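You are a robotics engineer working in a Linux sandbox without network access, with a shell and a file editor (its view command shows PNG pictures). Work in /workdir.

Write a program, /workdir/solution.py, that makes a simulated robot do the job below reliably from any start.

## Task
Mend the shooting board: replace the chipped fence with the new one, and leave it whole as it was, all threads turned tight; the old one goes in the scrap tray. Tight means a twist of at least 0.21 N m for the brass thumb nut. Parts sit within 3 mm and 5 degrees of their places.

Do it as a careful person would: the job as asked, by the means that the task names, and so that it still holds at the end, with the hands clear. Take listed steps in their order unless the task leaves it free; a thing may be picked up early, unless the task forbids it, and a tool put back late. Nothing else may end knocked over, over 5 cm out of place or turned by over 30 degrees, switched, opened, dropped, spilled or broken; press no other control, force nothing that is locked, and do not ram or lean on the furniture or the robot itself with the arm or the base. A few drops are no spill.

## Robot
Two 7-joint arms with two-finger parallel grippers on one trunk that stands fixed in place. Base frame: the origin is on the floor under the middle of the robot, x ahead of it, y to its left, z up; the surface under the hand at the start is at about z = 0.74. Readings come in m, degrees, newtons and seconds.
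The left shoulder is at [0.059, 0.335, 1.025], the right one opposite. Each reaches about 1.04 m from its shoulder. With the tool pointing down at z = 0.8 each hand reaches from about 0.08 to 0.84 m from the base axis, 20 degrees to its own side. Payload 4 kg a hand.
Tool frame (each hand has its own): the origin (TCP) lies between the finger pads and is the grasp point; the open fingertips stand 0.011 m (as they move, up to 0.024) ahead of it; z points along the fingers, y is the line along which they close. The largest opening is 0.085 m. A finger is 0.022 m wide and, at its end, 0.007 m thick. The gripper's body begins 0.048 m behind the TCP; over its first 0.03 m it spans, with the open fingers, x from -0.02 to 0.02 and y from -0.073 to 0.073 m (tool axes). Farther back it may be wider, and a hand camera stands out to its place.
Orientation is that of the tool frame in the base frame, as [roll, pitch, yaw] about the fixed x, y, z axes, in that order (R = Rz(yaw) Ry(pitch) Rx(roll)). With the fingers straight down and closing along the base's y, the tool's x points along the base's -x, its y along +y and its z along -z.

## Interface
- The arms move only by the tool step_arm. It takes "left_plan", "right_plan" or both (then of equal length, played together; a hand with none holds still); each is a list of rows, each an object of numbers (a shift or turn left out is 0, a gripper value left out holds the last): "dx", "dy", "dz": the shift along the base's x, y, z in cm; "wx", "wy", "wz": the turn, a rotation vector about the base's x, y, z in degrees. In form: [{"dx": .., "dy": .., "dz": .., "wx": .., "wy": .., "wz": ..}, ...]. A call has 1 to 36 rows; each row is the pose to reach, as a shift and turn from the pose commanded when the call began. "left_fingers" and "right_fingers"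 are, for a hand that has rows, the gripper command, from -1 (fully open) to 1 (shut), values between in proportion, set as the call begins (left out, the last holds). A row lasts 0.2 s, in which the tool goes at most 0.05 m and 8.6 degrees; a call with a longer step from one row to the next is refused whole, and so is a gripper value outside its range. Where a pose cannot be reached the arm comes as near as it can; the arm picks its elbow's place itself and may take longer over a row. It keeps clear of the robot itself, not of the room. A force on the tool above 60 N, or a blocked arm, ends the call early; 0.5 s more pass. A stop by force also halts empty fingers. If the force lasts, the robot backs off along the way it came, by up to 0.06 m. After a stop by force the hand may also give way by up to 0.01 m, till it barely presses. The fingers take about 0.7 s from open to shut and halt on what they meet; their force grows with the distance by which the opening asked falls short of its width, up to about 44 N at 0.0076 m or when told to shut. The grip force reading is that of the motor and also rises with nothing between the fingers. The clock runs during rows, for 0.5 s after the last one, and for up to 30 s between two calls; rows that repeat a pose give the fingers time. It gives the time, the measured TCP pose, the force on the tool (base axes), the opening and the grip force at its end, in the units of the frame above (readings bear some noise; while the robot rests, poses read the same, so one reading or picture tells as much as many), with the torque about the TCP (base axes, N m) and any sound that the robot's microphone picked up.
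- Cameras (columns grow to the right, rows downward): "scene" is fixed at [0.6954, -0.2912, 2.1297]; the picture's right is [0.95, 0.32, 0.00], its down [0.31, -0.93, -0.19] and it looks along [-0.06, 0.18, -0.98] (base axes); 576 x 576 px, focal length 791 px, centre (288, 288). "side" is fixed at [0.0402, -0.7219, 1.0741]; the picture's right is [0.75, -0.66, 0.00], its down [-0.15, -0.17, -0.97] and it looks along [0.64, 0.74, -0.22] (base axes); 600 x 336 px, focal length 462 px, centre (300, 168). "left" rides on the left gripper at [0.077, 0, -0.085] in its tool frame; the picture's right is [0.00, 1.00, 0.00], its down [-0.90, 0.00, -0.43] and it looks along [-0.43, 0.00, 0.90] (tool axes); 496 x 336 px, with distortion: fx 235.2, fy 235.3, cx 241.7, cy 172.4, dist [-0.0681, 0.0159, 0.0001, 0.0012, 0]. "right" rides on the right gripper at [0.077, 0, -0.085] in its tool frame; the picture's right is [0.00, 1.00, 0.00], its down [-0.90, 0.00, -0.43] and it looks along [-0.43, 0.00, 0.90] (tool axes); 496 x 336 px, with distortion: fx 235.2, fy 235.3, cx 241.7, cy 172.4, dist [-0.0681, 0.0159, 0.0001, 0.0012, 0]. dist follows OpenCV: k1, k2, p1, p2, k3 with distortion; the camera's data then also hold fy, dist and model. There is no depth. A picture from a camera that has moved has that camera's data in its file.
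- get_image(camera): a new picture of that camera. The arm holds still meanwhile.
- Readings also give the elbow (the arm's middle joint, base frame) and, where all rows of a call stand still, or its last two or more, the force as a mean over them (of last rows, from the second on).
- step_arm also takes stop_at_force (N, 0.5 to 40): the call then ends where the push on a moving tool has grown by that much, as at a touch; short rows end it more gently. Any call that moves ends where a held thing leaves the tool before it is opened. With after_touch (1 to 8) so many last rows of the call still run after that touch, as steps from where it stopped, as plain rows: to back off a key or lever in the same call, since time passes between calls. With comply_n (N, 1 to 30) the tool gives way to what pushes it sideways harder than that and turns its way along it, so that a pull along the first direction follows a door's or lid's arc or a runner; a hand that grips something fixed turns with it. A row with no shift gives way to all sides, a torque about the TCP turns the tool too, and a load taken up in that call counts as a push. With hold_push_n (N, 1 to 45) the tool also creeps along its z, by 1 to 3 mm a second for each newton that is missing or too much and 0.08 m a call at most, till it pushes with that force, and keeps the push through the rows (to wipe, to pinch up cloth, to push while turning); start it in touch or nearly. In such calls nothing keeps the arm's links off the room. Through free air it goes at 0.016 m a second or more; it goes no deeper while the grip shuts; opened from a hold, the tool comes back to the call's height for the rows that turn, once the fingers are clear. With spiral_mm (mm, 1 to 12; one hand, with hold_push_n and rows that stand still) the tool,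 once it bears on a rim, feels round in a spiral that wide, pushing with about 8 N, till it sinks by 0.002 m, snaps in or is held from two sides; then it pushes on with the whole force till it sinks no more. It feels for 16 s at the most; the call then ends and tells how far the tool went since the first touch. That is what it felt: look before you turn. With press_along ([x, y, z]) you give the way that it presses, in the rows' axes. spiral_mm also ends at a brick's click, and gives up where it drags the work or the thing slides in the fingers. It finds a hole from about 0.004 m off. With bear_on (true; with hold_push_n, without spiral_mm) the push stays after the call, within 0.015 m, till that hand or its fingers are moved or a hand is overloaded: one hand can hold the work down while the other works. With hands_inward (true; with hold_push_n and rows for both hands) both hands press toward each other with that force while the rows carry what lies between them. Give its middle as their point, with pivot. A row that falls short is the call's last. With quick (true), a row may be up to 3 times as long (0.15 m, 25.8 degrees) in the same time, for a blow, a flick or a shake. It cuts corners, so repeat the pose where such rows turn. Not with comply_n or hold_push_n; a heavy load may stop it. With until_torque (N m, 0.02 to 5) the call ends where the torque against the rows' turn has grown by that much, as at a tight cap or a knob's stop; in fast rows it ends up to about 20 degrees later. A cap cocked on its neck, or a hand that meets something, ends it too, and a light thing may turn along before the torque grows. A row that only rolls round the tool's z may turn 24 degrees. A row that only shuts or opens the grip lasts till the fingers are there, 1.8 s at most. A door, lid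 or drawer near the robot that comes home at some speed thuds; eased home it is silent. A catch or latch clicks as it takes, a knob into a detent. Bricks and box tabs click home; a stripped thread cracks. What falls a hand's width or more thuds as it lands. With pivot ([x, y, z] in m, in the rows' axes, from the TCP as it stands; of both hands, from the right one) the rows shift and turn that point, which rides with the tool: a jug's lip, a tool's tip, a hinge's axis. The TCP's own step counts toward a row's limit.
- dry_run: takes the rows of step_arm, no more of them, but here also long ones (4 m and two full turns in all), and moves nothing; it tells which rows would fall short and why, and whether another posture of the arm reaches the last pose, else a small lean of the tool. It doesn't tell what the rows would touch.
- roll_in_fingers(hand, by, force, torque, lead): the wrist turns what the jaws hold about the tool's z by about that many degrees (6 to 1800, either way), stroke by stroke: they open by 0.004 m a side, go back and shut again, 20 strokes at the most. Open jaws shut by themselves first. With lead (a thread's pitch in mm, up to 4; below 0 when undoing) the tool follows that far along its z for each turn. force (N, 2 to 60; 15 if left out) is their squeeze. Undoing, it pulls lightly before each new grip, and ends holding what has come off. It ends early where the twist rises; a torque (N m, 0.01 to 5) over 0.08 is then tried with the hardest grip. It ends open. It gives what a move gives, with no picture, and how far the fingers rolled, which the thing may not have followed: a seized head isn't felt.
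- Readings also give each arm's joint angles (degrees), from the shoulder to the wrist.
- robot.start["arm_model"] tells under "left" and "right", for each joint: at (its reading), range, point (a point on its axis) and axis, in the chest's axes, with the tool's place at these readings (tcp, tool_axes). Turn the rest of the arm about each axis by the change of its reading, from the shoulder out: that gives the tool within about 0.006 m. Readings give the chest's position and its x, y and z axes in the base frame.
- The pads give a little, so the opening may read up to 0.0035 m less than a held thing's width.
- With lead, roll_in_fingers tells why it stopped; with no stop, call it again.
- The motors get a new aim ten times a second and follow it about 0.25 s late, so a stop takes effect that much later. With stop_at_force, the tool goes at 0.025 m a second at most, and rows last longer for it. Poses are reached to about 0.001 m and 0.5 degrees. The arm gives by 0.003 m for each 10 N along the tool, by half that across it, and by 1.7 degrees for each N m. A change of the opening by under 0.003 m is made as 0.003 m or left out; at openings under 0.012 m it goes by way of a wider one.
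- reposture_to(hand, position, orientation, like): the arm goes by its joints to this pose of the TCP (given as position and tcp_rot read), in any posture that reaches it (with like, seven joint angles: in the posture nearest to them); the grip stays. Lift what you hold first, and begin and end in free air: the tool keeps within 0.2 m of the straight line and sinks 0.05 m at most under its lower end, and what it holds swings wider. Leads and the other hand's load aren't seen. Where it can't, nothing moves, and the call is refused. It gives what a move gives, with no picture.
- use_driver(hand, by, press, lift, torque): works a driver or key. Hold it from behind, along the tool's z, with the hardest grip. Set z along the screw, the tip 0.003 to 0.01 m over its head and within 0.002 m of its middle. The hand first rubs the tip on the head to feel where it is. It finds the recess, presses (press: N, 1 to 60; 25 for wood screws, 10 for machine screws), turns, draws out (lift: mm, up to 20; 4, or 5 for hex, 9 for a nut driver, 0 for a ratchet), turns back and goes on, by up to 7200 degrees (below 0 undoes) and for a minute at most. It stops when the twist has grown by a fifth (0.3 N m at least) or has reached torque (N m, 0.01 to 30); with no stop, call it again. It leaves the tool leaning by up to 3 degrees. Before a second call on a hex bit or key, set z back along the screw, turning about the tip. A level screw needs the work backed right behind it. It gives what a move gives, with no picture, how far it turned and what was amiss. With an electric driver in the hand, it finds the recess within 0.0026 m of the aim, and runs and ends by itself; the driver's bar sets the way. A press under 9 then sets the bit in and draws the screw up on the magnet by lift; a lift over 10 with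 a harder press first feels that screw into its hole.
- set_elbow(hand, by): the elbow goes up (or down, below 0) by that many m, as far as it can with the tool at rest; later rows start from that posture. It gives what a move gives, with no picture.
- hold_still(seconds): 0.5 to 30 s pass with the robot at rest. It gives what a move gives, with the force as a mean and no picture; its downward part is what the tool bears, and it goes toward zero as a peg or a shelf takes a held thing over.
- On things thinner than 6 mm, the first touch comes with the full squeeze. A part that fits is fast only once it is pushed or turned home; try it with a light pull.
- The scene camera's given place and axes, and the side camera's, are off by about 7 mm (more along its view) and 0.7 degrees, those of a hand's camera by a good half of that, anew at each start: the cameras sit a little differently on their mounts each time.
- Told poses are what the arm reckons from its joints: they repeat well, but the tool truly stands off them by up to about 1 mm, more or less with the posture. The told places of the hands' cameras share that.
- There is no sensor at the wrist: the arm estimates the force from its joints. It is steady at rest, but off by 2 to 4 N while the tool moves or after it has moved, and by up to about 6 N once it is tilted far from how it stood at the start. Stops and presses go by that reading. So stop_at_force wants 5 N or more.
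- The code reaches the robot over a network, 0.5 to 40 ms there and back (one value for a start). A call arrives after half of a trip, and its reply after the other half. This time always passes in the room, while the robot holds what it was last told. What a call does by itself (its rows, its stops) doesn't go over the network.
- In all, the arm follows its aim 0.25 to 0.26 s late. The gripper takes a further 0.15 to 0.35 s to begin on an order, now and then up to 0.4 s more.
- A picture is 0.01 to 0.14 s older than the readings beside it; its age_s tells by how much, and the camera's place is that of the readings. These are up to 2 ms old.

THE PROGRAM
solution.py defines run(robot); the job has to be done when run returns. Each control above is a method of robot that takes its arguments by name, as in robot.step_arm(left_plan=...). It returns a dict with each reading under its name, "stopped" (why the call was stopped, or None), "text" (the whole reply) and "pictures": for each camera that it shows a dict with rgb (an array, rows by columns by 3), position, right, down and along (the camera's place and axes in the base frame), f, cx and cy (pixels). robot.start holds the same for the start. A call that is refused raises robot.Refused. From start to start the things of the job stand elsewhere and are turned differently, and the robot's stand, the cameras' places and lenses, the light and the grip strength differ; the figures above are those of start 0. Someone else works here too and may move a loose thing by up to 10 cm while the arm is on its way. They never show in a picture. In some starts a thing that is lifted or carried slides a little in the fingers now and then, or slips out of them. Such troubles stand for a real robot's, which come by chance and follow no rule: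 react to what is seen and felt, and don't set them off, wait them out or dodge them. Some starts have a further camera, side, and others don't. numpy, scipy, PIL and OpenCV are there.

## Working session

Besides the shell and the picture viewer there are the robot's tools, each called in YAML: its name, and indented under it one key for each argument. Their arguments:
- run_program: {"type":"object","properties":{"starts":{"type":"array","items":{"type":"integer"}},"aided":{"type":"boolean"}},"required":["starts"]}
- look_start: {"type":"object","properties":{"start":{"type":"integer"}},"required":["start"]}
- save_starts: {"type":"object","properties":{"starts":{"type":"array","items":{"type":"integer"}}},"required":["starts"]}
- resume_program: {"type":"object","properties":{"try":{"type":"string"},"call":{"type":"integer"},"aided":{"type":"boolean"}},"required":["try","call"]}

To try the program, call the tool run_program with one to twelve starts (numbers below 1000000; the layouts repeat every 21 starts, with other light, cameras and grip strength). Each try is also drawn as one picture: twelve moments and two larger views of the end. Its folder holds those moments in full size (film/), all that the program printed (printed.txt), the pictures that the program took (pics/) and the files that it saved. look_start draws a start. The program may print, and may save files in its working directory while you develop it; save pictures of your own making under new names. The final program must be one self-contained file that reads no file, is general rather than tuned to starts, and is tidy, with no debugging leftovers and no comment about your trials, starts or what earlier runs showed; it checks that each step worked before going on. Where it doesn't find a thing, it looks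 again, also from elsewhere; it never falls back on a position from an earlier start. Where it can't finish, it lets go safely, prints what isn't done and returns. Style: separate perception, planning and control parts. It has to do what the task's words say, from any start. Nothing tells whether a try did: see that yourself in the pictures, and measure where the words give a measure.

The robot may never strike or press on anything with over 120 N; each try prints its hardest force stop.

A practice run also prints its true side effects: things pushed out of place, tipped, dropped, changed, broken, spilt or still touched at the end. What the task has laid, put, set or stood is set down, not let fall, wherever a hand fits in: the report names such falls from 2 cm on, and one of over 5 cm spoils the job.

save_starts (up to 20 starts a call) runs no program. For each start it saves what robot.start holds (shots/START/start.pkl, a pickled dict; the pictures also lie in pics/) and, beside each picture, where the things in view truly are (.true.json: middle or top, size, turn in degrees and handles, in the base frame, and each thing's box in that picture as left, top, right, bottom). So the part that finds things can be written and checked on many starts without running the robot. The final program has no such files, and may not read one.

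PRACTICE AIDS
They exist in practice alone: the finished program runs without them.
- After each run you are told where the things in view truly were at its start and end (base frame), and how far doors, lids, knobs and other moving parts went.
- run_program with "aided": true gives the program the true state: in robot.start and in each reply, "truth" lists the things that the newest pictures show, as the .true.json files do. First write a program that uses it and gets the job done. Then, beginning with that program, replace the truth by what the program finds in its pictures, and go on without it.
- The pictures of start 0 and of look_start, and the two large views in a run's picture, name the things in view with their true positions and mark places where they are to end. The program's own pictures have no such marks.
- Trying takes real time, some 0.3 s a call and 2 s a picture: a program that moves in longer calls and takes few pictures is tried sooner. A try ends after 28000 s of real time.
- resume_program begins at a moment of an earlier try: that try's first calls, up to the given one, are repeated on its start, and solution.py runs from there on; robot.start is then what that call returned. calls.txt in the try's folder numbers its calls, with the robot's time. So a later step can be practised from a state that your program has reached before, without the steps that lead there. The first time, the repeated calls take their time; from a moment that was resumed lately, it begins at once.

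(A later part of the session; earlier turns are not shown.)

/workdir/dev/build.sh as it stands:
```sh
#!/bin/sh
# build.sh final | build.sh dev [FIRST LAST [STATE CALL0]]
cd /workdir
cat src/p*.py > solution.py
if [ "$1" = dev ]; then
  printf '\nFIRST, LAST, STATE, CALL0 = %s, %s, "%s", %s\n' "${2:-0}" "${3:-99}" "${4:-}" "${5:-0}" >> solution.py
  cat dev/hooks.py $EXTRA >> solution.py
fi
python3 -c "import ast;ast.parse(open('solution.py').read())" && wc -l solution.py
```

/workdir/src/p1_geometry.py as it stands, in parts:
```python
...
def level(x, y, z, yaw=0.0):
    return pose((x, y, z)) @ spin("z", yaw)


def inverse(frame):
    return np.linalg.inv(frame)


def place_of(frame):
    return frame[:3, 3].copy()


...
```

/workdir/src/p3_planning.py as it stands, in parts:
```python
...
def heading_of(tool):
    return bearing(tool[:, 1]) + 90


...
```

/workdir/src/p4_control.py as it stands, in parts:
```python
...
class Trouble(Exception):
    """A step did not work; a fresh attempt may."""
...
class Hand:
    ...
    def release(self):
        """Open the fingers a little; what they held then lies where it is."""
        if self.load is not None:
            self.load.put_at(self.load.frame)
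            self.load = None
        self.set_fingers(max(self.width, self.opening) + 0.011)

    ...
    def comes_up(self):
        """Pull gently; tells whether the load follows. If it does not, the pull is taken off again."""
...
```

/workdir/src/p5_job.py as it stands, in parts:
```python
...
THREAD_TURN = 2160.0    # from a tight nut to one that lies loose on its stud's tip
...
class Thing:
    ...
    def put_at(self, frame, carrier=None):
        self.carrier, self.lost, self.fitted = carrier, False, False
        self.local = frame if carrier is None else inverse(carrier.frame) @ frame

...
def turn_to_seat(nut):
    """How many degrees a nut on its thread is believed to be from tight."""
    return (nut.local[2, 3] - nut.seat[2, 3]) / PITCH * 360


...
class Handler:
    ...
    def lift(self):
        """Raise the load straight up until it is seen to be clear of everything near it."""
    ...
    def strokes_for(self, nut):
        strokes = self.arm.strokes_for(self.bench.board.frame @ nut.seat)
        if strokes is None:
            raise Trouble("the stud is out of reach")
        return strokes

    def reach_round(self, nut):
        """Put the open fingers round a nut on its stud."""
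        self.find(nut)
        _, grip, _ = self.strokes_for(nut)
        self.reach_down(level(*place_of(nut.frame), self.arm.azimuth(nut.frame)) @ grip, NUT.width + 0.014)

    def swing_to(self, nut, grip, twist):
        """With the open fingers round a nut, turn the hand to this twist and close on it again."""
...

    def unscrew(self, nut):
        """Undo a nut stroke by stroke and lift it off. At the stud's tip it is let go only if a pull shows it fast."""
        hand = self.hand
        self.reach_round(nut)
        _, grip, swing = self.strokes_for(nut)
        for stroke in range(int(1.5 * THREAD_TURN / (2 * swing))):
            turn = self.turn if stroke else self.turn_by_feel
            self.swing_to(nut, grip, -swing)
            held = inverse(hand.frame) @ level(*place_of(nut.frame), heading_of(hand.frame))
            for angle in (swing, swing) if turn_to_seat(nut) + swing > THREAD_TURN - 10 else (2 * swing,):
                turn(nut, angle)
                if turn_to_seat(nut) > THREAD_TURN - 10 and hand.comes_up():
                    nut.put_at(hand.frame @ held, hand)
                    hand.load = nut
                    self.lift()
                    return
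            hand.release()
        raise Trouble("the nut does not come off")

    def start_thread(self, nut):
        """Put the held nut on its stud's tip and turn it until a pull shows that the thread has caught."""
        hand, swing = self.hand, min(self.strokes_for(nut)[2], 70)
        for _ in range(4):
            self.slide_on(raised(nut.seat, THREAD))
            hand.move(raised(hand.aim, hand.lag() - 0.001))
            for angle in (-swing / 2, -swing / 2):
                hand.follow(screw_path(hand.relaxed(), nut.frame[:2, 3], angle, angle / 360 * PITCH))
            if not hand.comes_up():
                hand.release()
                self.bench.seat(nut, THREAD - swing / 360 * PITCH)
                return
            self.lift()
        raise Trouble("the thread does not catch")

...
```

```bash
cd /workdir && grep -n "Trouble\|====\|####" runs/041_start126/log.txt | head -12; awk '/####/{f=1} f' runs/041_start126/log.txt | cut -c1-210 | grep -v "^ *[0-9]* [0-9]*s l " | sed -n '1,125p' | grep -v "swing_to n1\|release<unscrew"
```

```text
1:==== find the board, the scrap tray and the new fence at call 0 t=0 real=0
22:==== take off the near nut at call 14 t=33 real=29
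44:#### pretended failed grip at 480
47:!!!! Trouble('the fingers did not close on the nut')
52:==== take off the near nut at call 40 t=85 real=86
72:!!!! Trouble('the nut is on its thread')
75:==== take off the near nut at call 55 t=106 real=113
153:!!!! Trouble('the thumb nut left the fingers')
158:==== take off the near nut at call 134 t=257 real=354
183:!!!! Trouble('the thumb nut is nowhere to be seen')
188:==== take off the near nut at call 153 t=288 real=392
213:!!!! Trouble('the thumb nut is nowhere to be seen')
#### pretended failed grip at 480
  35 75s r set_fingers<release<_swing2 n1 p[619.3,-84.5,838.0] h264 e[-0.5,0.3,-0.1,-0.2,0.3,-0.0] F[-1.8,0.9,0.2] Tz-0.06 o40.3/0 q[49,64,66,65,-56,81,-88]  
  36 76s r move<back_off<_swing2 n4 p[619.5,-84.4,868.1] h264 e[-0.3,0.4,-0.0,-0.1,0.1,0.1] F[-1.3,-1.3,-0.6] Tz-0.17 o40.3/0 q[49,62,66,64,-54,83,-89]  
!!!! Trouble('the fingers did not close on the nut')
  38 81s r travel<park<recover n15 p[383.0,-334.3,1035.2] h0 e[-1.1,0.1,-0.3,0.1,-0.3,0.1] F[1.3,-1.5,-0.8] Tz-0.11 o85.1/0 q[42,19,58,95,-12,88,19]  
  39 82s r move<unwind<park n2 p[383.3,-334.1,1035.0] h0 e[-0.3,0.2,-0.5,0.0,-0.1,0.0] F[1.1,-1.4,-1.0] Tz-0.11 o85.1/0 q[42,19,58,95,-12,88,19]  
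  40 REPOSTURE time: 85.3 left_position: [0.3842, 0.3351, 1.0352] left_tcp_rot: [179.7, 15.0, 0.0] left_force: [-2.3, 1.8, 2.0] left_ft_torque: [-0.13, -0.39, 0.17]  [0.0, 14.4, 1.2, 93.6, -0.1, 86.9, 1.2]
==== take off the near nut at call 40 t=85 real=86
  41 88s r travel<_overviews<search n10 p[619.9,-84.5,967.0] h24 e[0.1,0.3,-0.5,-0.3,-0.1,-0.0] F[-1.7,-0.9,0.1] Tz-0.07 o85.1/0 q[21,45,-6,52,4,82,-2]  
  42 PIC right new[644,-346,752]/-10/0 bar[670,-85,803]/-90/0 nut[620,-85,820]/31/0 nut[720,-85,818]/-90/0 chi[670,-85,784]/-90/0 board[640,-15,781]/-90/0 tray[645,247,756]/-90/0
       fit settled thumb nut s1.00 c1.00/0.00 m[616.9,-85.5,813.5] y38.3 t0 d[0.2,0.1,0.4,-0.0,0.0,0.0]
       discover thumb nut s1.00 c1.00/0.00 m[616.9,-85.5,813.5] y26.3 t0 0.3s
  43 90s r travel<find<take_off n3 p[616.7,-85.8,887.6] h24 e[-0.2,-0.3,0.1,0.1,0.3,-0.2] F[-0.7,-1.8,-0.2] Tz-0.04 o55.2/0 q[20,48,-6,61,4,70,-2]  
  44 PIC right new[644,-346,752]/-10/0 bar[670,-85,803]/-90/0 nut[620,-85,820]/31/0 nut[720,-85,818]/-90/0 chi[670,-85,784]/-90/0 board[640,-15,781]/-90/0 tray[645,247,756]/-90/0
       fit see_lying thumb nut s0.99 c1.00/0.00 m[617.8,-85.2,817.9] y26.3 t0 d[0.8,0.3,4.4,-0.0,0.1,0.0]
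       fit settled thumb nut s0.98 c1.00/0.00 m[618.1,-85.0,818.6] y20.5 t0 d[0.4,0.2,0.8,-0.0,0.0,0.0]
  45 91s r travel<find<pick n2 p[618.4,-85.1,892.6] h24 e[0.3,-0.1,-0.0,0.1,0.3,-0.2] F[-1.4,-0.6,0.3] Tz-0.09 o55.2/0 q[20,48,-6,60,4,71,-2]  
  46 PIC right new[644,-346,752]/-10/0 bar[670,-85,803]/-90/0 nut[620,-85,820]/31/0 nut[720,-85,818]/-90/0 chi[670,-85,784]/-90/0 board[640,-15,781]/-90/0 tray[645,247,756]/-90/0
       fit see_lying thumb nut s0.99 c1.00/0.00 m[618.1,-85.1,819.0] y16.7 t0 d[-0.0,-0.1,0.4,0.0,-0.0,0.0]
       fit settled thumb nut s0.99 c1.00/0.00 m[618.1,-85.1,819.0] y-178.7 t0 d[0.0,0.0,0.0,0.0,-0.0,0.0]
  47 94s r travel<reach_down<take n2 p[618.3,-84.9,864.6] h24 e[0.2,0.2,-0.3,-0.2,-0.1,0.2] F[-0.8,-1.1,-0.2] Tz0.11 o48.0/0 q[20,49,-6,63,5,67,-2]  
  48 96s r move<reach_down<take n7 p[618.2,-85.2,836.3] h24 e[0.1,-0.1,-0.5,-0.2,0.0,0.2] F[-1.5,-1.7,-0.5] Tz-0.14 o48.0/0 q[21,51,-5,65,5,63,-2]  
  49 98s r set_fingers<grip<take n1 p[618.3,-85.3,836.6] h24 e[0.2,-0.2,-0.2,-0.2,-0.1,0.1] F[-1.4,-2.2,-0.6] Tz-0.16 o29.6/35 q[21,51,-5,65,5,63,-2]  
  50 99s r move<comes_up<take n3 p[618.3,-85.3,836.6] h24 e[0.0,0.0,-4.0,-0.2,0.0,0.1] F[0.6,-0.5,-9.9] Tz-0.18 o29.6/34 q[21,51,-5,65,5,63,-2]  
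  51 100s r move<comes_up<take n2 p[618.3,-85.3,836.6] h24 e[0.0,0.0,-0.2,-0.2,0.0,0.1] F[-2.4,-2.0,-1.0] Tz-0.17 o29.6/35 q[21,51,-5,65,5,63,-2]  
  52 101s r set_fingers<release<take n1 p[618.4,-85.3,836.8] h24 e[0.1,0.0,0.0,-0.2,-0.1,0.1] F[-1.5,-1.6,-1.4] Tz-0.21 o40.3/0 q[21,51,-5,65,5,63,-2]  
  53 102s r move<back_off<take n4 p[618.3,-85.3,867.2] h24 e[0.0,0.0,0.4,-0.2,-0.1,0.1] F[-1.9,-0.8,-1.1] Tz-0.16 o40.3/0 q[20,49,-5,63,5,67,-2]  
!!!! Trouble('the nut is on its thread')
  55 106s r travel<park<recover n12 p[383.4,-334.1,1035.5] h0 e[-0.7,0.3,0.0,0.0,-0.1,0.3] F[-0.4,-0.9,-0.1] Tz-0.05 o85.1/0 q[0,14,0,93,0,86,1]  
==== take off the near nut at call 55 t=106 real=113
  56 109s r travel<find<reach_round n11 p[619.7,-84.5,900.2] h24 e[-0.1,0.3,0.0,-0.3,0.1,-0.2] F[-2.4,-0.8,-0.8] Tz-0.11 o55.2/0 q[20,48,-6,59,5,72,-2]  
  57 PIC right new[644,-346,752]/-10/0 bar[670,-85,803]/-90/0 nut[620,-85,820]/31/0 nut[720,-85,818]/-90/0 chi[670,-85,784]/-90/0 board[640,-15,781]/-90/0 tray[645,247,756]/-90/0
       fit see_board shooting board s0.94 c1.00/0.00 m[638.7,-14.4,755.8] y-0.0 t0 d[-1.0,0.3,-0.2,0.1,0.0,-0.1]
  58 110s r travel<reach_down<reach_round n2 p[618.6,-85.2,872.2] h24 e[-0.1,-0.7,-0.2,0.4,-0.1,0.1] F[-0.1,-1.6,0.5] Tz-0.03 o43.2/0 q[20,49,-6,63,5,67,-2]  
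  59 112s r move<reach_down<reach_round n7 p[619.2,-84.8,843.4] h24 e[0.5,-0.3,0.0,-0.2,-0.1,0.1] F[-0.8,-1.4,-0.4] Tz-0.08 o43.2/0 q[20,51,-6,64,5,64,-2]  
  60 114s r swing_to<_swing2<unscrew n6 p[618.8,-84.3,843.5] h264 e[0.1,0.2,0.1,-0.0,-0.1,-0.1] F[-0.1,0.7,1.1] Tz-0.14 o43.2/0 q[51,66,72,66,-61,84,-86]  
  62 117s r turn<turn_by_feel<unscrew n4 p[619.3,-84.4,843.8] h-66 e[-0.8,-0.9,0.4,-0.3,-0.1,-0.2] F[-3.0,-3.1,1.5] Tz-0.23 o29.6/35 q[50,64,68,66,-57,82,-57]  
  63 118s r turn<turn_by_feel<unscrew n4 p[618.8,-84.8,843.9] h-36 e[0.1,-0.1,0.5,-0.1,-0.2,0.2] F[-1.6,-2.7,2.6] Tz-0.06 o29.6/35 q[49,62,64,66,-54,80,-28]  
  64 120s r turn<turn_by_feel<unscrew n4 p[618.5,-85.1,844.1] h-6 e[-0.0,0.2,0.7,-0.0,-0.2,0.0] F[-1.6,-1.2,2.6] Tz-0.13 o29.6/35 q[48,60,59,66,-50,77,0]  
  65 121s r turn<turn_by_feel<unscrew n4 p[618.8,-85.9,844.1] h24 e[0.4,-0.3,0.7,0.1,-0.2,0.4] F[-2.2,-1.3,2.3] Tz-0.16 o29.6/35 q[46,58,54,66,-46,75,28]  
  66 122s r move<comes_up<unscrew n4 p[618.8,-85.9,844.1] h24 e[0.0,0.0,-4.0,0.1,-0.2,0.2] F[-0.3,-0.5,-10.0] Tz-0.17 o29.6/34 q[46,58,54,66,-46,75,27]  
  67 124s r move<comes_up<unscrew n2 p[618.8,-85.9,844.1] h24 e[0.0,0.0,0.7,0.1,-0.2,0.2] F[-3.2,-0.9,0.4] Tz-0.13 o29.6/35 q[46,58,54,66,-46,75,27]  
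  68 125s r turn<turn_by_feel<unscrew n4 p[619.1,-86.3,844.2] h54 e[-0.2,0.0,0.8,0.1,-0.1,0.0] F[-3.8,0.2,2.0] Tz-0.04 o29.6/35 q[44,57,48,66,-41,73,55]  
  69 126s r turn<turn_by_feel<unscrew n4 p[619.7,-86.5,844.4] h84 e[0.1,0.0,1.0,0.1,-0.1,0.1] F[-2.2,0.2,1.6] Tz-0.11 o29.6/34 q[42,55,42,65,-36,70,82]  
  70 128s r turn<turn_by_feel<unscrew n4 p[620.2,-86.3,844.6] h114 e[-0.1,0.1,1.2,0.1,-0.1,0.0] F[-2.1,-0.2,2.1] Tz-0.16 o29.6/35 q[39,54,36,65,-30,69,109]  
  71 129s r turn<turn_by_feel<unscrew n4 p[620.6,-85.7,844.7] h144 e[0.0,0.2,1.3,0.1,-0.1,0.3] F[-1.7,-0.5,2.9] Tz0.04 o29.6/35 q[36,53,29,65,-25,67,136]  
  72 130s r move<comes_up<unscrew n4 p[620.6,-85.6,844.7] h144 e[0.0,0.1,-4.0,0.1,-0.1,0.2] F[0.8,0.5,-8.4] Tz0.09 o29.6/35 q[36,52,29,65,-25,67,136]  
  73 131s r move<comes_up<unscrew n2 p[620.6,-85.6,844.7] h144 e[0.0,0.1,1.3,0.1,-0.1,0.2] F[-2.8,-1.1,1.0] Tz0.08 o29.6/35 q[36,52,29,65,-25,67,136]  
  75 137s r swing_to<_swing2<unscrew n13 p[620.2,-85.2,843.5] h264 e[0.8,0.1,0.1,-0.1,0.0,0.0] F[0.1,-1.8,-0.7] Tz-0.16 o40.8/0 q[51,67,73,65,-62,85,-85]  
  77 142s r turn<unscrew<take_off n15 p[620.2,-85.4,843.8] h24 e[0.6,-0.8,0.4,0.1,-0.2,0.1] F[0.3,-4.3,-0.5] Tz-0.09 o29.6/34 q[46,59,55,66,-47,75,28]  
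  78 143s r move<comes_up<unscrew n4 p[620.2,-85.4,843.8] h24 e[0.0,0.0,-4.0,0.1,-0.2,0.0] F[1.8,-2.0,-9.4] Tz-0.02 o29.6/35 q[46,59,55,66,-47,75,27]  
  79 144s r move<comes_up<unscrew n2 p[620.2,-85.4,843.8] h24 e[0.0,0.0,0.4,0.1,-0.2,0.0] F[-1.0,-2.3,-1.1] Tz-0.01 o29.6/35 q[46,59,55,66,-47,75,27]  
  80 147s r turn<unscrew<take_off n15 p[619.5,-84.9,844.4] h144 e[0.0,0.2,1.0,0.0,-0.1,0.4] F[-1.3,-0.8,2.3] Tz-0.17 o29.6/35 q[38,53,32,65,-27,68,137]  
  81 149s r move<comes_up<unscrew n4 p[619.5,-84.9,844.4] h144 e[0.0,0.0,-4.0,0.1,-0.1,0.3] F[1.5,0.5,-9.9] Tz-0.11 o29.6/35 q[38,53,32,65,-27,68,137]  
  82 150s r move<comes_up<unscrew n2 p[619.5,-84.9,844.4] h144 e[0.0,0.0,1.0,0.1,-0.1,0.2] F[-2.1,-1.1,-0.1] Tz-0.12 o29.6/35 q[38,53,31,65,-27,68,137]  
  84 155s r swing_to<_swing2<unscrew n13 p[619.9,-85.2,843.1] h264 e[0.2,0.2,-0.3,-0.2,0.0,-0.2] F[-1.4,-2.1,0.4] Tz-0.12 o40.8/0 q[51,67,75,66,-63,86,-85]  
  86 160s r turn<unscrew<take_off n15 p[619.6,-85.3,843.5] h24 e[0.3,0.1,0.1,0.1,-0.1,-0.2] F[-1.0,-1.3,1.0] Tz-0.13 o29.6/35 q[47,60,57,66,-48,76,28]  
  87 161s r move<comes_up<unscrew n4 p[619.6,-85.3,843.5] h24 e[0.0,0.0,-4.0,0.0,-0.1,-0.2] F[0.5,-0.7,-9.2] Tz-0.12 o29.6/35 q[47,60,57,66,-48,76,28]  
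  88 162s r move<comes_up<unscrew n2 p[619.6,-85.3,843.5] h24 e[0.0,0.0,0.1,0.0,-0.1,-0.2] F[-2.2,-1.3,0.8] Tz-0.14 o29.6/35 q[47,60,57,66,-48,76,28]  
  89 166s r turn<unscrew<take_off n15 p[620.0,-85.3,844.1] h144 e[0.1,0.2,0.7,-0.1,-0.1,-0.2] F[-1.7,-0.5,0.7] Tz-0.15 o29.6/35 q[39,53,34,65,-29,68,138]  
  90 167s r move<comes_up<unscrew n4 p[620.0,-85.3,844.2] h144 e[0.0,0.0,-3.9,-0.1,-0.1,-0.2] F[-0.1,0.1,-9.1] Tz-0.13 o29.6/35 q[39,53,34,65,-29,68,138]  
  91 168s r move<comes_up<unscrew n2 p[620.0,-85.3,844.2] h144 e[0.0,0.0,0.8,-0.1,-0.1,-0.2] F[-2.8,-0.8,0.5] Tz-0.14 o29.6/34 q[39,53,34,65,-29,68,137]  
  93 174s r swing_to<_swing2<unscrew n12 p[619.6,-84.7,843.6] h264 e[-0.2,0.5,0.2,-0.1,0.0,-0.2] F[-0.8,-1.3,1.4] Tz-0.05 o40.8/0 q[51,68,75,66,-64,86,-85]  
  95 178s r turn<unscrew<take_off n15 p[620.2,-85.2,843.9] h24 e[0.1,-0.4,0.5,0.1,-0.2,0.1] F[0.2,-2.7,-0.6] Tz-0.19 o29.6/35 q[48,60,59,66,-50,77,29]  
  96 180s r move<comes_up<unscrew n4 p[620.2,-85.2,843.9] h24 e[0.0,0.0,-4.0,0.2,-0.1,0.1] F[1.4,-0.6,-10.4] Tz-0.18 o29.6/35 q[47,60,59,66,-50,77,29]  
  97 181s r move<comes_up<unscrew n2 p[620.2,-85.2,843.9] h24 e[0.0,0.0,0.5,0.2,-0.1,0.1] F[-1.2,-1.1,-0.4] Tz-0.19 o29.6/35 q[47,60,59,66,-50,77,29]  
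  98 184s r turn<unscrew<take_off n15 p[619.6,-84.8,844.2] h144 e[-0.1,0.4,0.8,0.1,-0.1,0.1] F[-0.7,-1.6,1.7] Tz-0.12 o29.6/35 q[40,54,37,65,-31,69,139]  
  99 186s r move<comes_up<unscrew n4 p[619.6,-84.8,844.2] h144 e[0.0,0.0,-4.0,0.1,-0.1,0.0] F[2.2,-0.7,-10.2] Tz-0.09 o29.6/34 q[40,54,37,65,-31,69,139]  
 100 187s r move<comes_up<unscrew n2 p[619.6,-84.8,844.2] h144 e[0.0,0.0,0.8,-0.0,0.0,0.0] F[-0.9,-1.9,-0.1] Tz-0.09 o29.6/34 q[40,54,36,65,-31,69,139]  
 102 193s r swing_to<_swing2<unscrew n13 p[620.0,-84.7,843.0] h264 e[0.2,0.5,-0.4,-0.0,-0.2,0.0] F[0.4,-1.6,0.7] Tz-0.11 o40.8/0 q[52,68,77,66,-65,87,-84]  
 104 198s r turn<unscrew<take_off n15 p[619.6,-85.6,843.5] h24 e[0.1,-0.6,0.1,0.1,0.1,0.0] F[0.7,-3.4,0.9] Tz-0.2 o29.6/35 q[48,61,60,66,-51,78,30]  
 105 199s r move<comes_up<unscrew n4 p[619.6,-85.7,843.5] h24 e[0.0,-0.1,-4.0,0.1,0.1,0.0] F[3.3,-2.3,-7.3] Tz-0.22 o29.6/35 q[48,62,62,66,-52,79,30]  
 106 200s r move<comes_up<unscrew n2 p[619.6,-85.7,843.5] h24 e[0.0,-0.1,0.1,0.1,0.1,0.0] F[0.7,-2.5,0.8] Tz-0.21 o29.6/35 q[48,62,61,66,-52,79,30]  
 107 203s r turn<unscrew<take_off n15 p[620.4,-85.5,844.0] h144 e[0.0,0.1,0.6,0.0,-0.1,-0.1] F[-3.8,-1.1,1.0] Tz-0.06 o29.6/35 q[41,55,39,65,-33,70,140]  
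 108 205s r move<comes_up<unscrew n4 p[620.4,-85.5,844.0] h144 e[0.0,0.0,-4.0,0.0,-0.1,0.0] F[-2.0,-0.3,-9.2] Tz-0.07 o29.6/35 q[41,54,39,65,-33,70,140]  
 109 206s r move<comes_up<unscrew n2 p[620.4,-85.5,844.0] h144 e[0.0,0.0,0.6,0.0,-0.1,0.0] F[-4.7,-1.3,1.0] Tz-0.07 o29.6/35 q[41,54,39,65,-33,70,140]  
 111 211s r swing_to<_swing2<unscrew n13 p[619.9,-84.5,843.6] h264 e[-0.1,0.9,0.2,-0.0,-0.2,0.0] F[-1.0,-1.1,2.1] Tz0.02 o40.8/0 q[52,69,78,66,-66,88,-84]  
 113 216s r turn<unscrew<take_off n15 p[620.3,-85.1,843.9] h24 e[0.3,-0.2,0.5,-0.1,-0.2,0.1] F[-1.9,-1.7,0.5] Tz-0.08 o29.6/35 q[49,62,63,66,-53,79,31]  
 114 217s r move<comes_up<unscrew n4 p[620.3,-85.1,843.9] h24 e[0.0,0.0,-4.0,-0.3,-0.1,0.0] F[-0.5,-1.1,-9.9] Tz-0.05 o29.6/35 q[49,62,63,66,-53,79,30]  
 115 218s r move<comes_up<unscrew n2 p[620.3,-85.1,843.9] h24 e[0.0,0.0,0.5,-0.3,-0.1,0.0] F[-3.0,-2.0,0.3] Tz-0.07 o29.6/35 q[49,62,63,66,-53,79,30]  
 116 222s r turn<unscrew<take_off n15 p[619.8,-85.1,844.3] h144 e[0.1,0.2,0.9,0.2,-0.1,0.3] F[-0.2,-1.0,4.5] Tz-0.24 o29.6/35 q[42,55,42,65,-35,70,142]  
 117 223s r move<comes_up<unscrew n4 p[619.8,-85.1,844.3] h144 e[0.0,0.0,-4.0,0.2,-0.1,0.1] F[1.8,-0.5,-7.9] Tz-0.18 o29.6/34 q[42,55,41,66,-35,70,142]  
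 118 224s r move<comes_up<unscrew n2 p[619.8,-85.1,844.3] h144 e[0.0,0.0,0.9,0.2,-0.2,0.1] F[-1.3,-1.5,1.8] Tz-0.19 o29.6/35 q[42,55,41,66,-35,70,142]  
 120 230s r swing_to<_swing2<unscrew n12 p[619.9,-84.7,843.5] h264 e[-0.2,0.6,0.1,-0.2,-0.1,-0.2] F[-0.6,-0.4,-1.5] Tz-0.07 o40.3/0 q[52,70,80,66,-67,89,-84]  
 122 234s r turn<unscrew<take_off n15 p[619.3,-85.8,843.6] h24 e[-0.3,-0.1,0.2,0.0,0.0,0.1] F[-4.7,-1.9,1.0] Tz-0.07 o29.6/34 q[49,63,65,66,-55,81,31]  
 123 236s r move<comes_up<unscrew n4 p[619.3,-85.8,843.7] h24 e[0.0,0.0,-3.9,0.0,0.0,0.0] F[-0.8,-0.4,-9.3] Tz-0.02 o29.6/35 q[49,63,65,66,-55,80,31]  
 124 237s r move<comes_up<unscrew n2 p[619.3,-85.8,843.6] h24 e[0.0,0.0,0.2,0.0,0.0,0.0] F[-3.2,-1.3,0.7] Tz-0.04 o29.6/34 q[49,63,65,66,-55,80,31]  
 125 240s r turn<unscrew<take_off n15 p[620.8,-85.4,844.1] h144 e[0.1,0.3,0.7,-0.1,-0.0,0.2] F[-2.3,-1.5,2.7] Tz-0.06 o29.6/35 q[42,56,44,65,-37,71,142]  
 126 242s r move<comes_up<unscrew n4 p[620.8,-85.4,847.7] h144 e[0.0,0.0,-0.4,-0.1,-0.0,-0.1] F[0.9,-0.4,-0.7] Tz-0.2 o29.6/34 q[42,56,44,65,-37,72,142]  
 127 242s r lift<unscrew<take_off n1 p[620.7,-85.4,847.5] h144 e[-0.1,0.0,-0.6,-0.1,-0.0,-0.1] F[0.7,-0.4,-0.5] Tz-0.2 o29.6/35 q[42,56,44,65,-37,72,142]  
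 128 244s r move<lift<unscrew n5 p[621.3,-85.2,867.4] h144 e[0.5,0.2,0.4,-0.1,-0.0,-0.1] F[0.1,-2.3,-1.0] Tz-0.13 o29.6/35 q[42,54,44,63,-36,74,141]  
 129 PIC right new[644,-346,752]/-10/0 bar[670,-85,803]/-90/0 nut[621,-85,849]/-86/0 nut[720,-85,818]/-90/0 chi[670,-85,784]/-90/0 board[640,-15,781]/-90/0 tray[645,247,756]/-90/0
       fit see_load thumb nut s0.97 c1.00/0.00 m[620.1,-85.1,848.8] y143.8 t0 d[-0.7,-0.0,-0.8,-0.0,-0.0,0.0]
 130 246s r travel<carry_over<put n20 p[625.6,-51.4,861.7] h88 e[0.7,0.1,0.0,-0.1,-0.0,0.3] F[-1.4,-2.4,0.4] Tz-0.06 o0.0/23 q[47,60,55,58,-46,80,86]  stopped in row 9 (right hand): the held thing left the tool
!!!! Trouble('the thumb nut left the fingers')
 132 251s r travel<park<recover n16 p[384.5,-334.2,1035.4] h0 e[0.4,0.2,-0.1,-0.2,0.2,0.1] F[0.8,0.6,1.1] Tz-0.03 o85.1/0 q[52,37,91,95,-27,98,42] thud, thud, thud 
 133 252s r move<unwind<park n2 p[384.8,-333.9,1035.3] h0 e[0.5,0.4,-0.2,-0.1,0.1,0.1] F[0.7,0.7,1.0] Tz-0.03 o85.1/0 q[52,37,91,95,-27,98,42]  
 134 REPOSTURE time: 256.9 left_position: [0.3841, 0.3351, 1.0353] left_tcp_rot: [179.7, 15.0, 0.0] left_force: [-1.2, 0.7, 0.7] left_ft_torque: [0.03, -0.23, 0.06]  [-0.3, 14.6, 0.8, 93.6, -0.1, 87.0, 0.8]
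==== take off the near nut at call 134 t=257 real=354
 135 260s r travel<_overviews<search n11 p[625.0,-51.0,967.9] h27 e[-0.0,-0.7,0.4,-0.0,-0.1,0.3] F[-2.0,-1.1,-0.1] Tz-0.19 o85.1/0 q[23,49,-7,45,5,85,-2]  
 136 PIC right new[644,-346,752]/-10/0 bar[670,-85,803]/-90/0 nut[-209,-3225,15]/-101/90 nut[720,-85,818]/-90/0 chi[670,-85,784]/-90/0 board[640,-15,781]/-90/0 tray[645,247,756]/-90/0
       discover thumb nut none 1.3s
 137 263s r travel<_overviews<search n8 p[513.6,-50.5,1085.0] h0 e[0.4,-0.5,0.5,0.1,-0.1,0.2] F[-0.9,0.2,-1.0] Tz-0.2 o85.1/0 q[41,16,1,85,17,60,-46]  
 138 PIC right new[644,-346,752]/-10/0 bar[670,-85,803]/-90/0 nut[-209,-3225,15]/-101/90 nut[720,-85,818]/-90/0 chi[670,-85,784]/-90/0 board[640,-15,781]/-90/0 tray[645,247,756]/-90/0
       discover thumb nut none 1.2s
 139 266s r travel<_overviews<search n6 p[593.3,-200.9,1084.3] h-0 e[0.1,-0.9,-0.2,-0.1,0.0,-0.2] F[-1.8,-0.9,0.2] Tz-0.16 o85.1/0 q[20,15,4,86,7,54,-20]  
 140 PIC right new[644,-346,752]/-10/0 bar[670,-85,803]/-90/0 nut[-209,-3225,15]/-101/90 nut[720,-85,818]/-90/0 chi[670,-85,784]/-90/0 board[640,-15,781]/-90/0 tray[645,247,756]/-90/0
       fit settled thumb nut s0.61 c0.57/0.00 m[929.7,108.0,752.5] y-18.6 t46 d[0.2,-0.1,0.1,0.0,0.0,-0.0]
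       discover thumb nut s0.92 c0.41/0.00 m[926.4,104.3,757.2] y-2.0 t31 1.5s
 141 270s r travel<_overviews<search n10 p[513.3,120.5,1084.4] h-0 e[0.1,0.5,-0.1,-0.1,0.0,-0.1] F[-1.8,-0.9,1.3] Tz-0.09 o85.1/0 q[55,34,2,56,19,74,-56]  
 142 PIC right new[644,-346,752]/-10/0 bar[670,-85,803]/-90/0 nut[-209,-3225,15]/-101/90 nut[720,-85,818]/-90/0 chi[670,-85,784]/-90/0 board[640,-15,781]/-90/0 tray[645,247,756]/-90/0
       discover thumb nut none 1.3s
```

```bash
cd /workdir && python3 - <<'EOF'
import re
p='/workdir/src/p5_job.py'
s=open(p).read()
a=s.index('    def unscrew(self, nut):'); b=s.index('    def start_thread(self, nut):')
s=s[:a]+'''    def unscrew(self, nut):
        """Undo a nut stroke by stroke, so that its thread ends within a last half stroke, and lift it off."""
        hand = self.hand
        self.reach_round(nut)
        _, grip, swing = self.strokes_for(nut)
        for stroke in range(int(THREAD_TURN / swing) + 3):
            turn = self.turn if stroke else self.turn_by_feel
            self.swing_to(nut, grip, -swing)
            before_last = THREAD_TURN + 45 - swing - turn_to_seat(nut)
            if before_last > 10:
                turn(nut, min(before_last, 2 * swing))
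            else:
                held = inverse(hand.frame) @ level(*place_of(nut.frame), heading_of(hand.frame))
                turn(nut, swing)
                if hand.comes_up():
                    nut.put_at(hand.frame @ held, hand)
                    hand.load = nut
                    self.lift()
                    return
            hand.release()
        raise Trouble("the nut does not come off")

'''+s[b:]
open(p,'w').write(s)
EOF
awk 'length>120' src/*.py; grep -n "def screw_path" -A12 src/p3_planning.py; dev/build.sh dev
```

```text
246:def screw_path(start, centre, angle, rise=0.0, turn_step=8.0):
247-    """Tool poses that turn by angle about the upright through centre, rising evenly."""
248-    rows = max(1, int(np.ceil(abs(angle) / turn_step)))
249-    return [level(centre[0], centre[1], rise * share, angle * share) @ pose((-centre[0], -centre[1], 0)) @ start
250-            for share in np.arange(1, rows + 1) / rows]
251-
252-
253-def spiral_path(start, radius, pitch=0.0005, step=0.0007):
254-    """Tool poses in a widening spiral at one height, with small twists, to find holes by feel."""
255-    path = []
256-    for row in range(1, int(np.pi * radius ** 2 / pitch / step) + 2):
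257-        angle = np.sqrt(4 * np.pi * row * step / pitch)
258-        size = pitch * angle / (2 * np.pi)
1888 solution.py
```

run_program:
  starts: [126,96,127,97,135,90,88,93,87,76,80,117]
  aided: true

```text
start 126: the program ran to its end; ended at 930 s after 528 calls; force stops 0; side effects: none; picture: runs/042_start126/film.png
truly, at the start (base frame, m): new fence middle [0.644, -0.346, 0.752], turned -10.0 degrees; clamping bar middle [0.67, -0.085, 0.803], turned -90.0 degrees; brass thumb nut middle [0.62, -0.085, 0.818], turned -90.0 degrees; brass thumb nut middle [0.72, -0.085, 0.818], turned -90.0 degrees; chipped fence middle [0.67, -0.085, 0.784], turned -90.0 degrees; scrap tray top [0.645, 0.247, 0.746], turned -90.0 degrees; scrap tray middle [0.645, 0.247, 0.756], turned -90.0 degrees; shooting board middle [0.64, -0.015, 0.781], turned -90.0 degrees
truly, at the end (base frame, m): new fence middle [0.669, -0.085, 0.784], turned -90.0 degrees; clamping bar middle [0.67, -0.085, 0.803], turned -90.0 degrees; brass thumb nut middle [0.619, -0.085, 0.818], turned -69.0 degrees; brass thumb nut middle [0.719, -0.086, 0.818], turned -71.0 degrees; chipped fence middle [0.646, 0.247, 0.758], turned -90.0 degrees; scrap tray top [0.645, 0.247, 0.746], turned -90.0 degrees; scrap tray middle [0.645, 0.247, 0.756], turned -90.0 degrees
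The board is mended.
sim 929.9 calls 528 real 922

start 96: the program ran to its end; ended at 937 s after 516 calls; force stops 0; side effects: none; picture: runs/042_start96/film.png
truly, at the start (base frame, m): new fence middle [0.781, -0.425, 0.752], turned -158.0 degrees; clamping bar middle [0.72, -0.185, 0.803], turned -90.0 degrees; brass thumb nut middle [0.67, -0.185, 0.818], turned -90.0 degrees; brass thumb nut middle [0.77, -0.185, 0.818], turned -90.0 degrees; chipped fence middle [0.72, -0.185, 0.784], turned -90.0 degrees; scrap tray top [0.695, 0.147, 0.746], turned -90.0 degrees; scrap tray middle [0.695, 0.147, 0.756], turned -90.0 degrees; shooting board middle [0.69, -0.115, 0.781], turned -90.0 degrees
truly, at the end (base frame, m): new fence middle [0.721, -0.186, 0.784], turned -90.0 degrees; clamping bar middle [0.721, -0.185, 0.803], turned -90.0 degrees; brass thumb nut middle [0.67, -0.185, 0.818], turned -70.0 degrees; brass thumb nut middle [0.77, -0.186, 0.818], turned -60.0 degrees; chipped fence middle [0.696, 0.147, 0.758], turned -90.0 degrees; scrap tray top [0.695, 0.147, 0.746], turned -90.0 degrees
The board is mended.
sim 936.6 calls 516 real 890

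start 127: the program ran to its end; ended at 971 s after 531 calls; force stops 0; side effects: none; picture: runs/042_start127/film.png
truly, at the start (base frame, m): new fence middle [0.751, -0.366, 0.752], turned -26.0 degrees; clamping bar middle [0.67, -0.135, 0.803], turned -90.0 degrees; brass thumb nut middle [0.62, -0.135, 0.818], turned -90.0 degrees; brass thumb nut middle [0.72, -0.135, 0.818], turned -90.0 degrees; chipped fence middle [0.67, -0.135, 0.784], turned -90.0 degrees; scrap tray top [0.645, 0.197, 0.746], turned -90.0 degrees; shooting board middle [0.64, -0.065, 0.781], turned -90.0 degrees; scrap tray middle [0.645, 0.197, 0.756], turned -90.0 degrees
truly, at the end (base frame, m): new fence middle [0.67, -0.135, 0.784], turned -90.0 degrees; clamping bar middle [0.67, -0.135, 0.803], turned -90.0 degrees; brass thumb nut middle [0.62, -0.135, 0.818], turned -65.0 degrees; brass thumb nut middle [0.72, -0.135, 0.818], turned -145.0 degrees; chipped fence middle [0.644, 0.197, 0.758], turned -90.0 degrees; scrap tray top [0.645, 0.197, 0.746], turned -90.0 degrees; scrap tray middle [0.645, 0.197, 0.756], turned -90.0 degrees
Trouble: the thumb nut left the fingers.
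Trouble: the thumb nut left the fingers.
Trouble: the clamping bar left the fingers.
The board is mended.
sim 970.7 calls 531 real 951

start 97: the program ran to its end; ended at 945 s after 525 calls; force stops 0; side effects: none; picture: runs/042_start97/film.png
truly, at the start (base frame, m): new fence middle [0.597, -0.207, 0.752], turned 91.0 degrees; clamping bar middle [0.67, -0.035, 0.803], turned -90.0 degrees; brass thumb nut middle [0.62, -0.035, 0.818], turned -90.0 degrees; brass thumb nut middle [0.72, -0.035, 0.818], turned -90.0 degrees; chipped fence middle [0.67, -0.035, 0.784], turned -90.0 degrees; scrap tray top [0.645, 0.297, 0.746], turned -90.0 degrees; scrap tray middle [0.645, 0.297, 0.756], turned -90.0 degrees; shooting board middle [0.64, 0.035, 0.781], turned -90.0 degrees
truly, at the end (base frame, m): new fence middle [0.67, -0.035, 0.784], turned 90.0 degrees; clamping bar middle [0.67, -0.035, 0.803], turned -90.0 degrees; brass thumb nut middle [0.62, -0.035, 0.818], turned -71.0 degrees; brass thumb nut middle [0.72, -0.035, 0.818], turned -65.0 degrees; chipped fence middle [0.645, 0.297, 0.758], turned -90.0 degrees; scrap tray top [0.645, 0.297, 0.746], turned -90.0 degrees; scrap tray middle [0.645, 0.297, 0.756], turned -90.0 degrees
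The board is mended.
sim 944.8 calls 525 real 890

start 135: the program ran to its end; ended at 983 s after 559 calls; force stops 0; side effects: none; picture: runs/042_start135/film.png
truly, at the start (base frame, m): new fence middle [0.553, -0.356, 0.752], turned 20.0 degrees; clamping bar middle [0.72, -0.135, 0.803], turned -90.0 degrees; brass thumb nut middle [0.67, -0.135, 0.818], turned -90.0 degrees; brass thumb nut middle [0.77, -0.135, 0.818], turned -90.0 degrees; chipped fence middle [0.72, -0.135, 0.784], turned -90.0 degrees; scrap tray top [0.695, 0.197, 0.746], turned -90.0 degrees; scrap tray middle [0.695, 0.197, 0.756], turned -90.0 degrees; shooting board middle [0.69, -0.065, 0.781], turned -90.0 degrees
truly, at the end (base frame, m): new fence middle [0.719, -0.135, 0.784], turned 90.0 degrees; clamping bar middle [0.72, -0.135, 0.803], turned -90.0 degrees; brass thumb nut middle [0.67, -0.135, 0.818], turned -68.0 degrees; brass thumb nut middle [0.77, -0.136, 0.818], turned -72.0 degrees; chipped fence middle [0.695, 0.197, 0.758], turned -90.0 degrees; scrap tray top [0.695, 0.197, 0.746], turned -90.0 degrees; scrap tray middle [0.695, 0.197, 0.756], turned -90.0 degrees
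The board is mended.
sim 983.4 calls 559 real 997

start 90: the program ran to its end; ended at 952 s after 551 calls; force stops 0; side effects: none; picture: runs/042_start90/film.png
truly, at the start (base frame, m): new fence middle [0.617, -0.373, 0.752], turned 32.0 degrees; clamping bar middle [0.72, -0.135, 0.803], turned -90.0 degrees; brass thumb nut middle [0.67, -0.135, 0.818], turned -90.0 degrees; brass thumb nut middle [0.77, -0.135, 0.818], turned -90.0 degrees; chipped fence middle [0.72, -0.135, 0.784], turned -90.0 degrees; scrap tray top [0.695, 0.197, 0.746], turned -90.0 degrees; scrap tray middle [0.695, 0.197, 0.756], turned -90.0 degrees; shooting board middle [0.69, -0.065, 0.781], turned -90.0 degrees
truly, at the end (base frame, m): new fence middle [0.72, -0.135, 0.784], turned 90.0 degrees; clamping bar middle [0.721, -0.135, 0.803], turned -90.0 degrees; brass thumb nut middle [0.67, -0.135, 0.818], turned -71.0 degrees; brass thumb nut middle [0.77, -0.135, 0.818], turned -64.0 degrees; chipped fence middle [0.695, 0.197, 0.758], turned -90.0 degrees; scrap tray top [0.695, 0.197, 0.746], turned -90.0 degrees; scrap tray middle [0.695, 0.197, 0.756], turned -90.0 degrees
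The board is mended.
sim 952.1 calls 551 real 953

start 88: the program ran to its end; ended at 880 s after 492 calls; force stops 0; side effects: none; picture: runs/042_start88/film.png
truly, at the start (base frame, m): new fence middle [0.457, -0.234, 0.752], turned -60.0 degrees; clamping bar middle [0.62, -0.035, 0.803], turned -90.0 degrees; brass thumb nut middle [0.57, -0.035, 0.818], turned -90.0 degrees; brass thumb nut middle [0.67, -0.035, 0.818], turned -90.0 degrees; chipped fence middle [0.62, -0.035, 0.784], turned -90.0 degrees; scrap tray top [0.595, 0.297, 0.746], turned -90.0 degrees; scrap tray middle [0.595, 0.297, 0.756], turned -90.0 degrees; shooting board middle [0.59, 0.035, 0.781], turned -90.0 degrees; shooting board leaflet middle [0.851, 0.105, 0.873], turned -96.0 degrees
truly, at the end (base frame, m): new fence middle [0.619, -0.035, 0.784], turned -90.0 degrees; clamping bar middle [0.62, -0.035, 0.803], turned -90.0 degrees; brass thumb nut middle [0.57, -0.035, 0.818], turned -68.0 degrees; brass thumb nut middle [0.67, -0.035, 0.818], turned -66.0 degrees; chipped fence middle [0.595, 0.297, 0.758], turned -90.0 degrees; scrap tray top [0.595, 0.297, 0.746], turned -90.0 degrees; scrap tray middle [0.595, 0.297, 0.756], turned -90.0 degrees
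Trouble: the fingers did not close on the new fence.
The board is mended.
sim 879.6 calls 492 real 894

start 93: the program ran to its end; ended at 1138 s after 608 calls; force stops 0; side effects: none; picture: runs/042_start93/film.png
truly, at the start (base frame, m): new fence middle [0.553, -0.356, 0.752], turned 20.0 degrees; clamping bar middle [0.72, -0.135, 0.803], turned -90.0 degrees; brass thumb nut middle [0.67, -0.135, 0.818], turned -90.0 degrees; brass thumb nut middle [0.77, -0.135, 0.818], turned -90.0 degrees; chipped fence middle [0.72, -0.135, 0.784], turned -90.0 degrees; scrap tray top [0.695, 0.197, 0.746], turned -90.0 degrees; scrap tray middle [0.695, 0.197, 0.756], turned -90.0 degrees; shooting board middle [0.69, -0.065, 0.781], turned -90.0 degrees
truly, at the end (base frame, m): new fence middle [0.72, -0.135, 0.784], turned 90.0 degrees; clamping bar middle [0.721, -0.135, 0.803], turned -90.0 degrees; brass thumb nut middle [0.67, -0.135, 0.818], turned -60.0 degrees; brass thumb nut middle [0.77, -0.135, 0.818], turned -85.0 degrees; chipped fence middle [0.695, 0.197, 0.758], turned -90.0 degrees; scrap tray top [0.695, 0.197, 0.746], turned -90.0 degrees; scrap tray middle [0.695, 0.197, 0.756], turned -90.0 degrees
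Trouble: the thumb nut left the fingers.
Trouble: the fingers did not close on the thumb nut.
Trouble: the clamping bar left the fingers.
Trouble: the thumb nut left the fingers.
The board is mended.
sim 1138.4 calls 608 real 1063

start 87: the program ran to its end; ended at 970 s after 557 calls; force stops 0; side effects: none; picture: runs/042_start87/film.png
truly, at the start (base frame, m): new fence middle [0.747, -0.285, 0.752], turned -112.0 degrees; clamping bar middle [0.72, -0.085, 0.803], turned -90.0 degrees; brass thumb nut middle [0.67, -0.085, 0.818], turned -90.0 degrees; brass thumb nut middle [0.77, -0.085, 0.818], turned -90.0 degrees; chipped fence middle [0.72, -0.085, 0.784], turned -90.0 degrees; scrap tray top [0.695, 0.247, 0.746], turned -90.0 degrees; scrap tray middle [0.695, 0.247, 0.756], turned -90.0 degrees; shooting board middle [0.69, -0.015, 0.781], turned -90.0 degrees
truly, at the end (base frame, m): new fence middle [0.721, -0.086, 0.784], turned -90.0 degrees; clamping bar middle [0.72, -0.085, 0.803], turned -90.0 degrees; brass thumb nut middle [0.671, -0.085, 0.818], turned -67.0 degrees; brass thumb nut middle [0.771, -0.085, 0.818], turned -64.0 degrees; chipped fence middle [0.696, 0.247, 0.758], turned -90.0 degrees; scrap tray top [0.695, 0.247, 0.746], turned -90.0 degrees; scrap tray middle [0.695, 0.247, 0.756], turned -90.0 degrees
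The board is mended.
sim 970.2 calls 557 real 921

start 76: the program ran to its end; ended at 927 s after 514 calls; force stops 0; side effects: none; picture: runs/042_start76/film.png
truly, at the start (base frame, m): new fence middle [0.597, -0.207, 0.752], turned 91.0 degrees; clamping bar middle [0.67, -0.035, 0.803], turned -90.0 degrees; brass thumb nut middle [0.62, -0.035, 0.818], turned -90.0 degrees; brass thumb nut middle [0.72, -0.035, 0.818], turned -90.0 degrees; chipped fence middle [0.67, -0.035, 0.784], turned -90.0 degrees; scrap tray top [0.645, 0.297, 0.746], turned -90.0 degrees; scrap tray middle [0.645, 0.297, 0.756], turned -90.0 degrees; shooting board middle [0.64, 0.035, 0.781], turned -90.0 degrees
truly, at the end (base frame, m): new fence middle [0.67, -0.035, 0.784], turned 90.0 degrees; clamping bar middle [0.67, -0.034, 0.803], turned -90.0 degrees; brass thumb nut middle [0.62, -0.035, 0.818], turned -70.0 degrees; brass thumb nut middle [0.72, -0.035, 0.818], turned -68.0 degrees; chipped fence middle [0.645, 0.297, 0.758], turned -90.0 degrees; scrap tray top [0.645, 0.297, 0.746], turned -90.0 degrees; scrap tray middle [0.645, 0.297, 0.756], turned -90.0 degrees
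The board is mended.
sim 926.9 calls 514 real 921

start 80: the program ran to its end; ended at 882 s after 467 calls; force stops 0; side effects: none; picture: runs/042_start80/film.png
truly, at the start (base frame, m): new fence middle [0.671, -0.325, 0.752], turned 111.0 degrees; clamping bar middle [0.67, -0.135, 0.803], turned -90.0 degrees; brass thumb nut middle [0.62, -0.135, 0.818], turned -90.0 degrees; brass thumb nut middle [0.72, -0.135, 0.818], turned -90.0 degrees; chipped fence middle [0.67, -0.135, 0.784], turned -90.0 degrees; scrap tray top [0.645, 0.197, 0.746], turned -90.0 degrees; scrap tray middle [0.645, 0.197, 0.756], turned -90.0 degrees; shooting board middle [0.64, -0.065, 0.781], turned -90.0 degrees
truly, at the end (base frame, m): new fence middle [0.67, -0.135, 0.784], turned 90.0 degrees; clamping bar middle [0.67, -0.135, 0.803], turned -90.0 degrees; brass thumb nut middle [0.62, -0.135, 0.818], turned -62.0 degrees; brass thumb nut middle [0.72, -0.135, 0.818], turned -82.0 degrees; chipped fence middle [0.644, 0.197, 0.758], turned -89.0 degrees; scrap tray top [0.645, 0.197, 0.746], turned -90.0 degrees; scrap tray middle [0.645, 0.197, 0.756], turned -90.0 degrees
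The board is mended.
sim 881.9 calls 467 real 862

start 117: the program ran to its end; ended at 949 s after 537 calls; force stops 0; side effects: none; picture: runs/042_start117/film.png
truly, at the start (base frame, m): new fence middle [0.781, -0.425, 0.752], turned -158.0 degrees; clamping bar middle [0.72, -0.185, 0.803], turned -90.0 degrees; brass thumb nut middle [0.67, -0.185, 0.818], turned -90.0 degrees; brass thumb nut middle [0.77, -0.185, 0.818], turned -90.0 degrees; chipped fence middle [0.72, -0.185, 0.784], turned -90.0 degrees; scrap tray top [0.695, 0.147, 0.746], turned -90.0 degrees; scrap tray middle [0.695, 0.147, 0.756], turned -90.0 degrees; shooting board middle [0.69, -0.115, 0.781], turned -90.0 degrees
truly, at the end (base frame, m): new fence middle [0.721, -0.185, 0.784], turned -90.0 degrees; clamping bar middle [0.721, -0.185, 0.803], turned -90.0 degrees; brass thumb nut middle [0.671, -0.185, 0.818], turned -71.0 degrees; brass thumb nut middle [0.771, -0.185, 0.818], turned -68.0 degrees; chipped fence middle [0.695, 0.147, 0.758], turned -90.0 degrees; scrap tray top [0.695, 0.147, 0.746], turned -90.0 degrees
The board is mended.
sim 949.0 calls 537 real 915
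```

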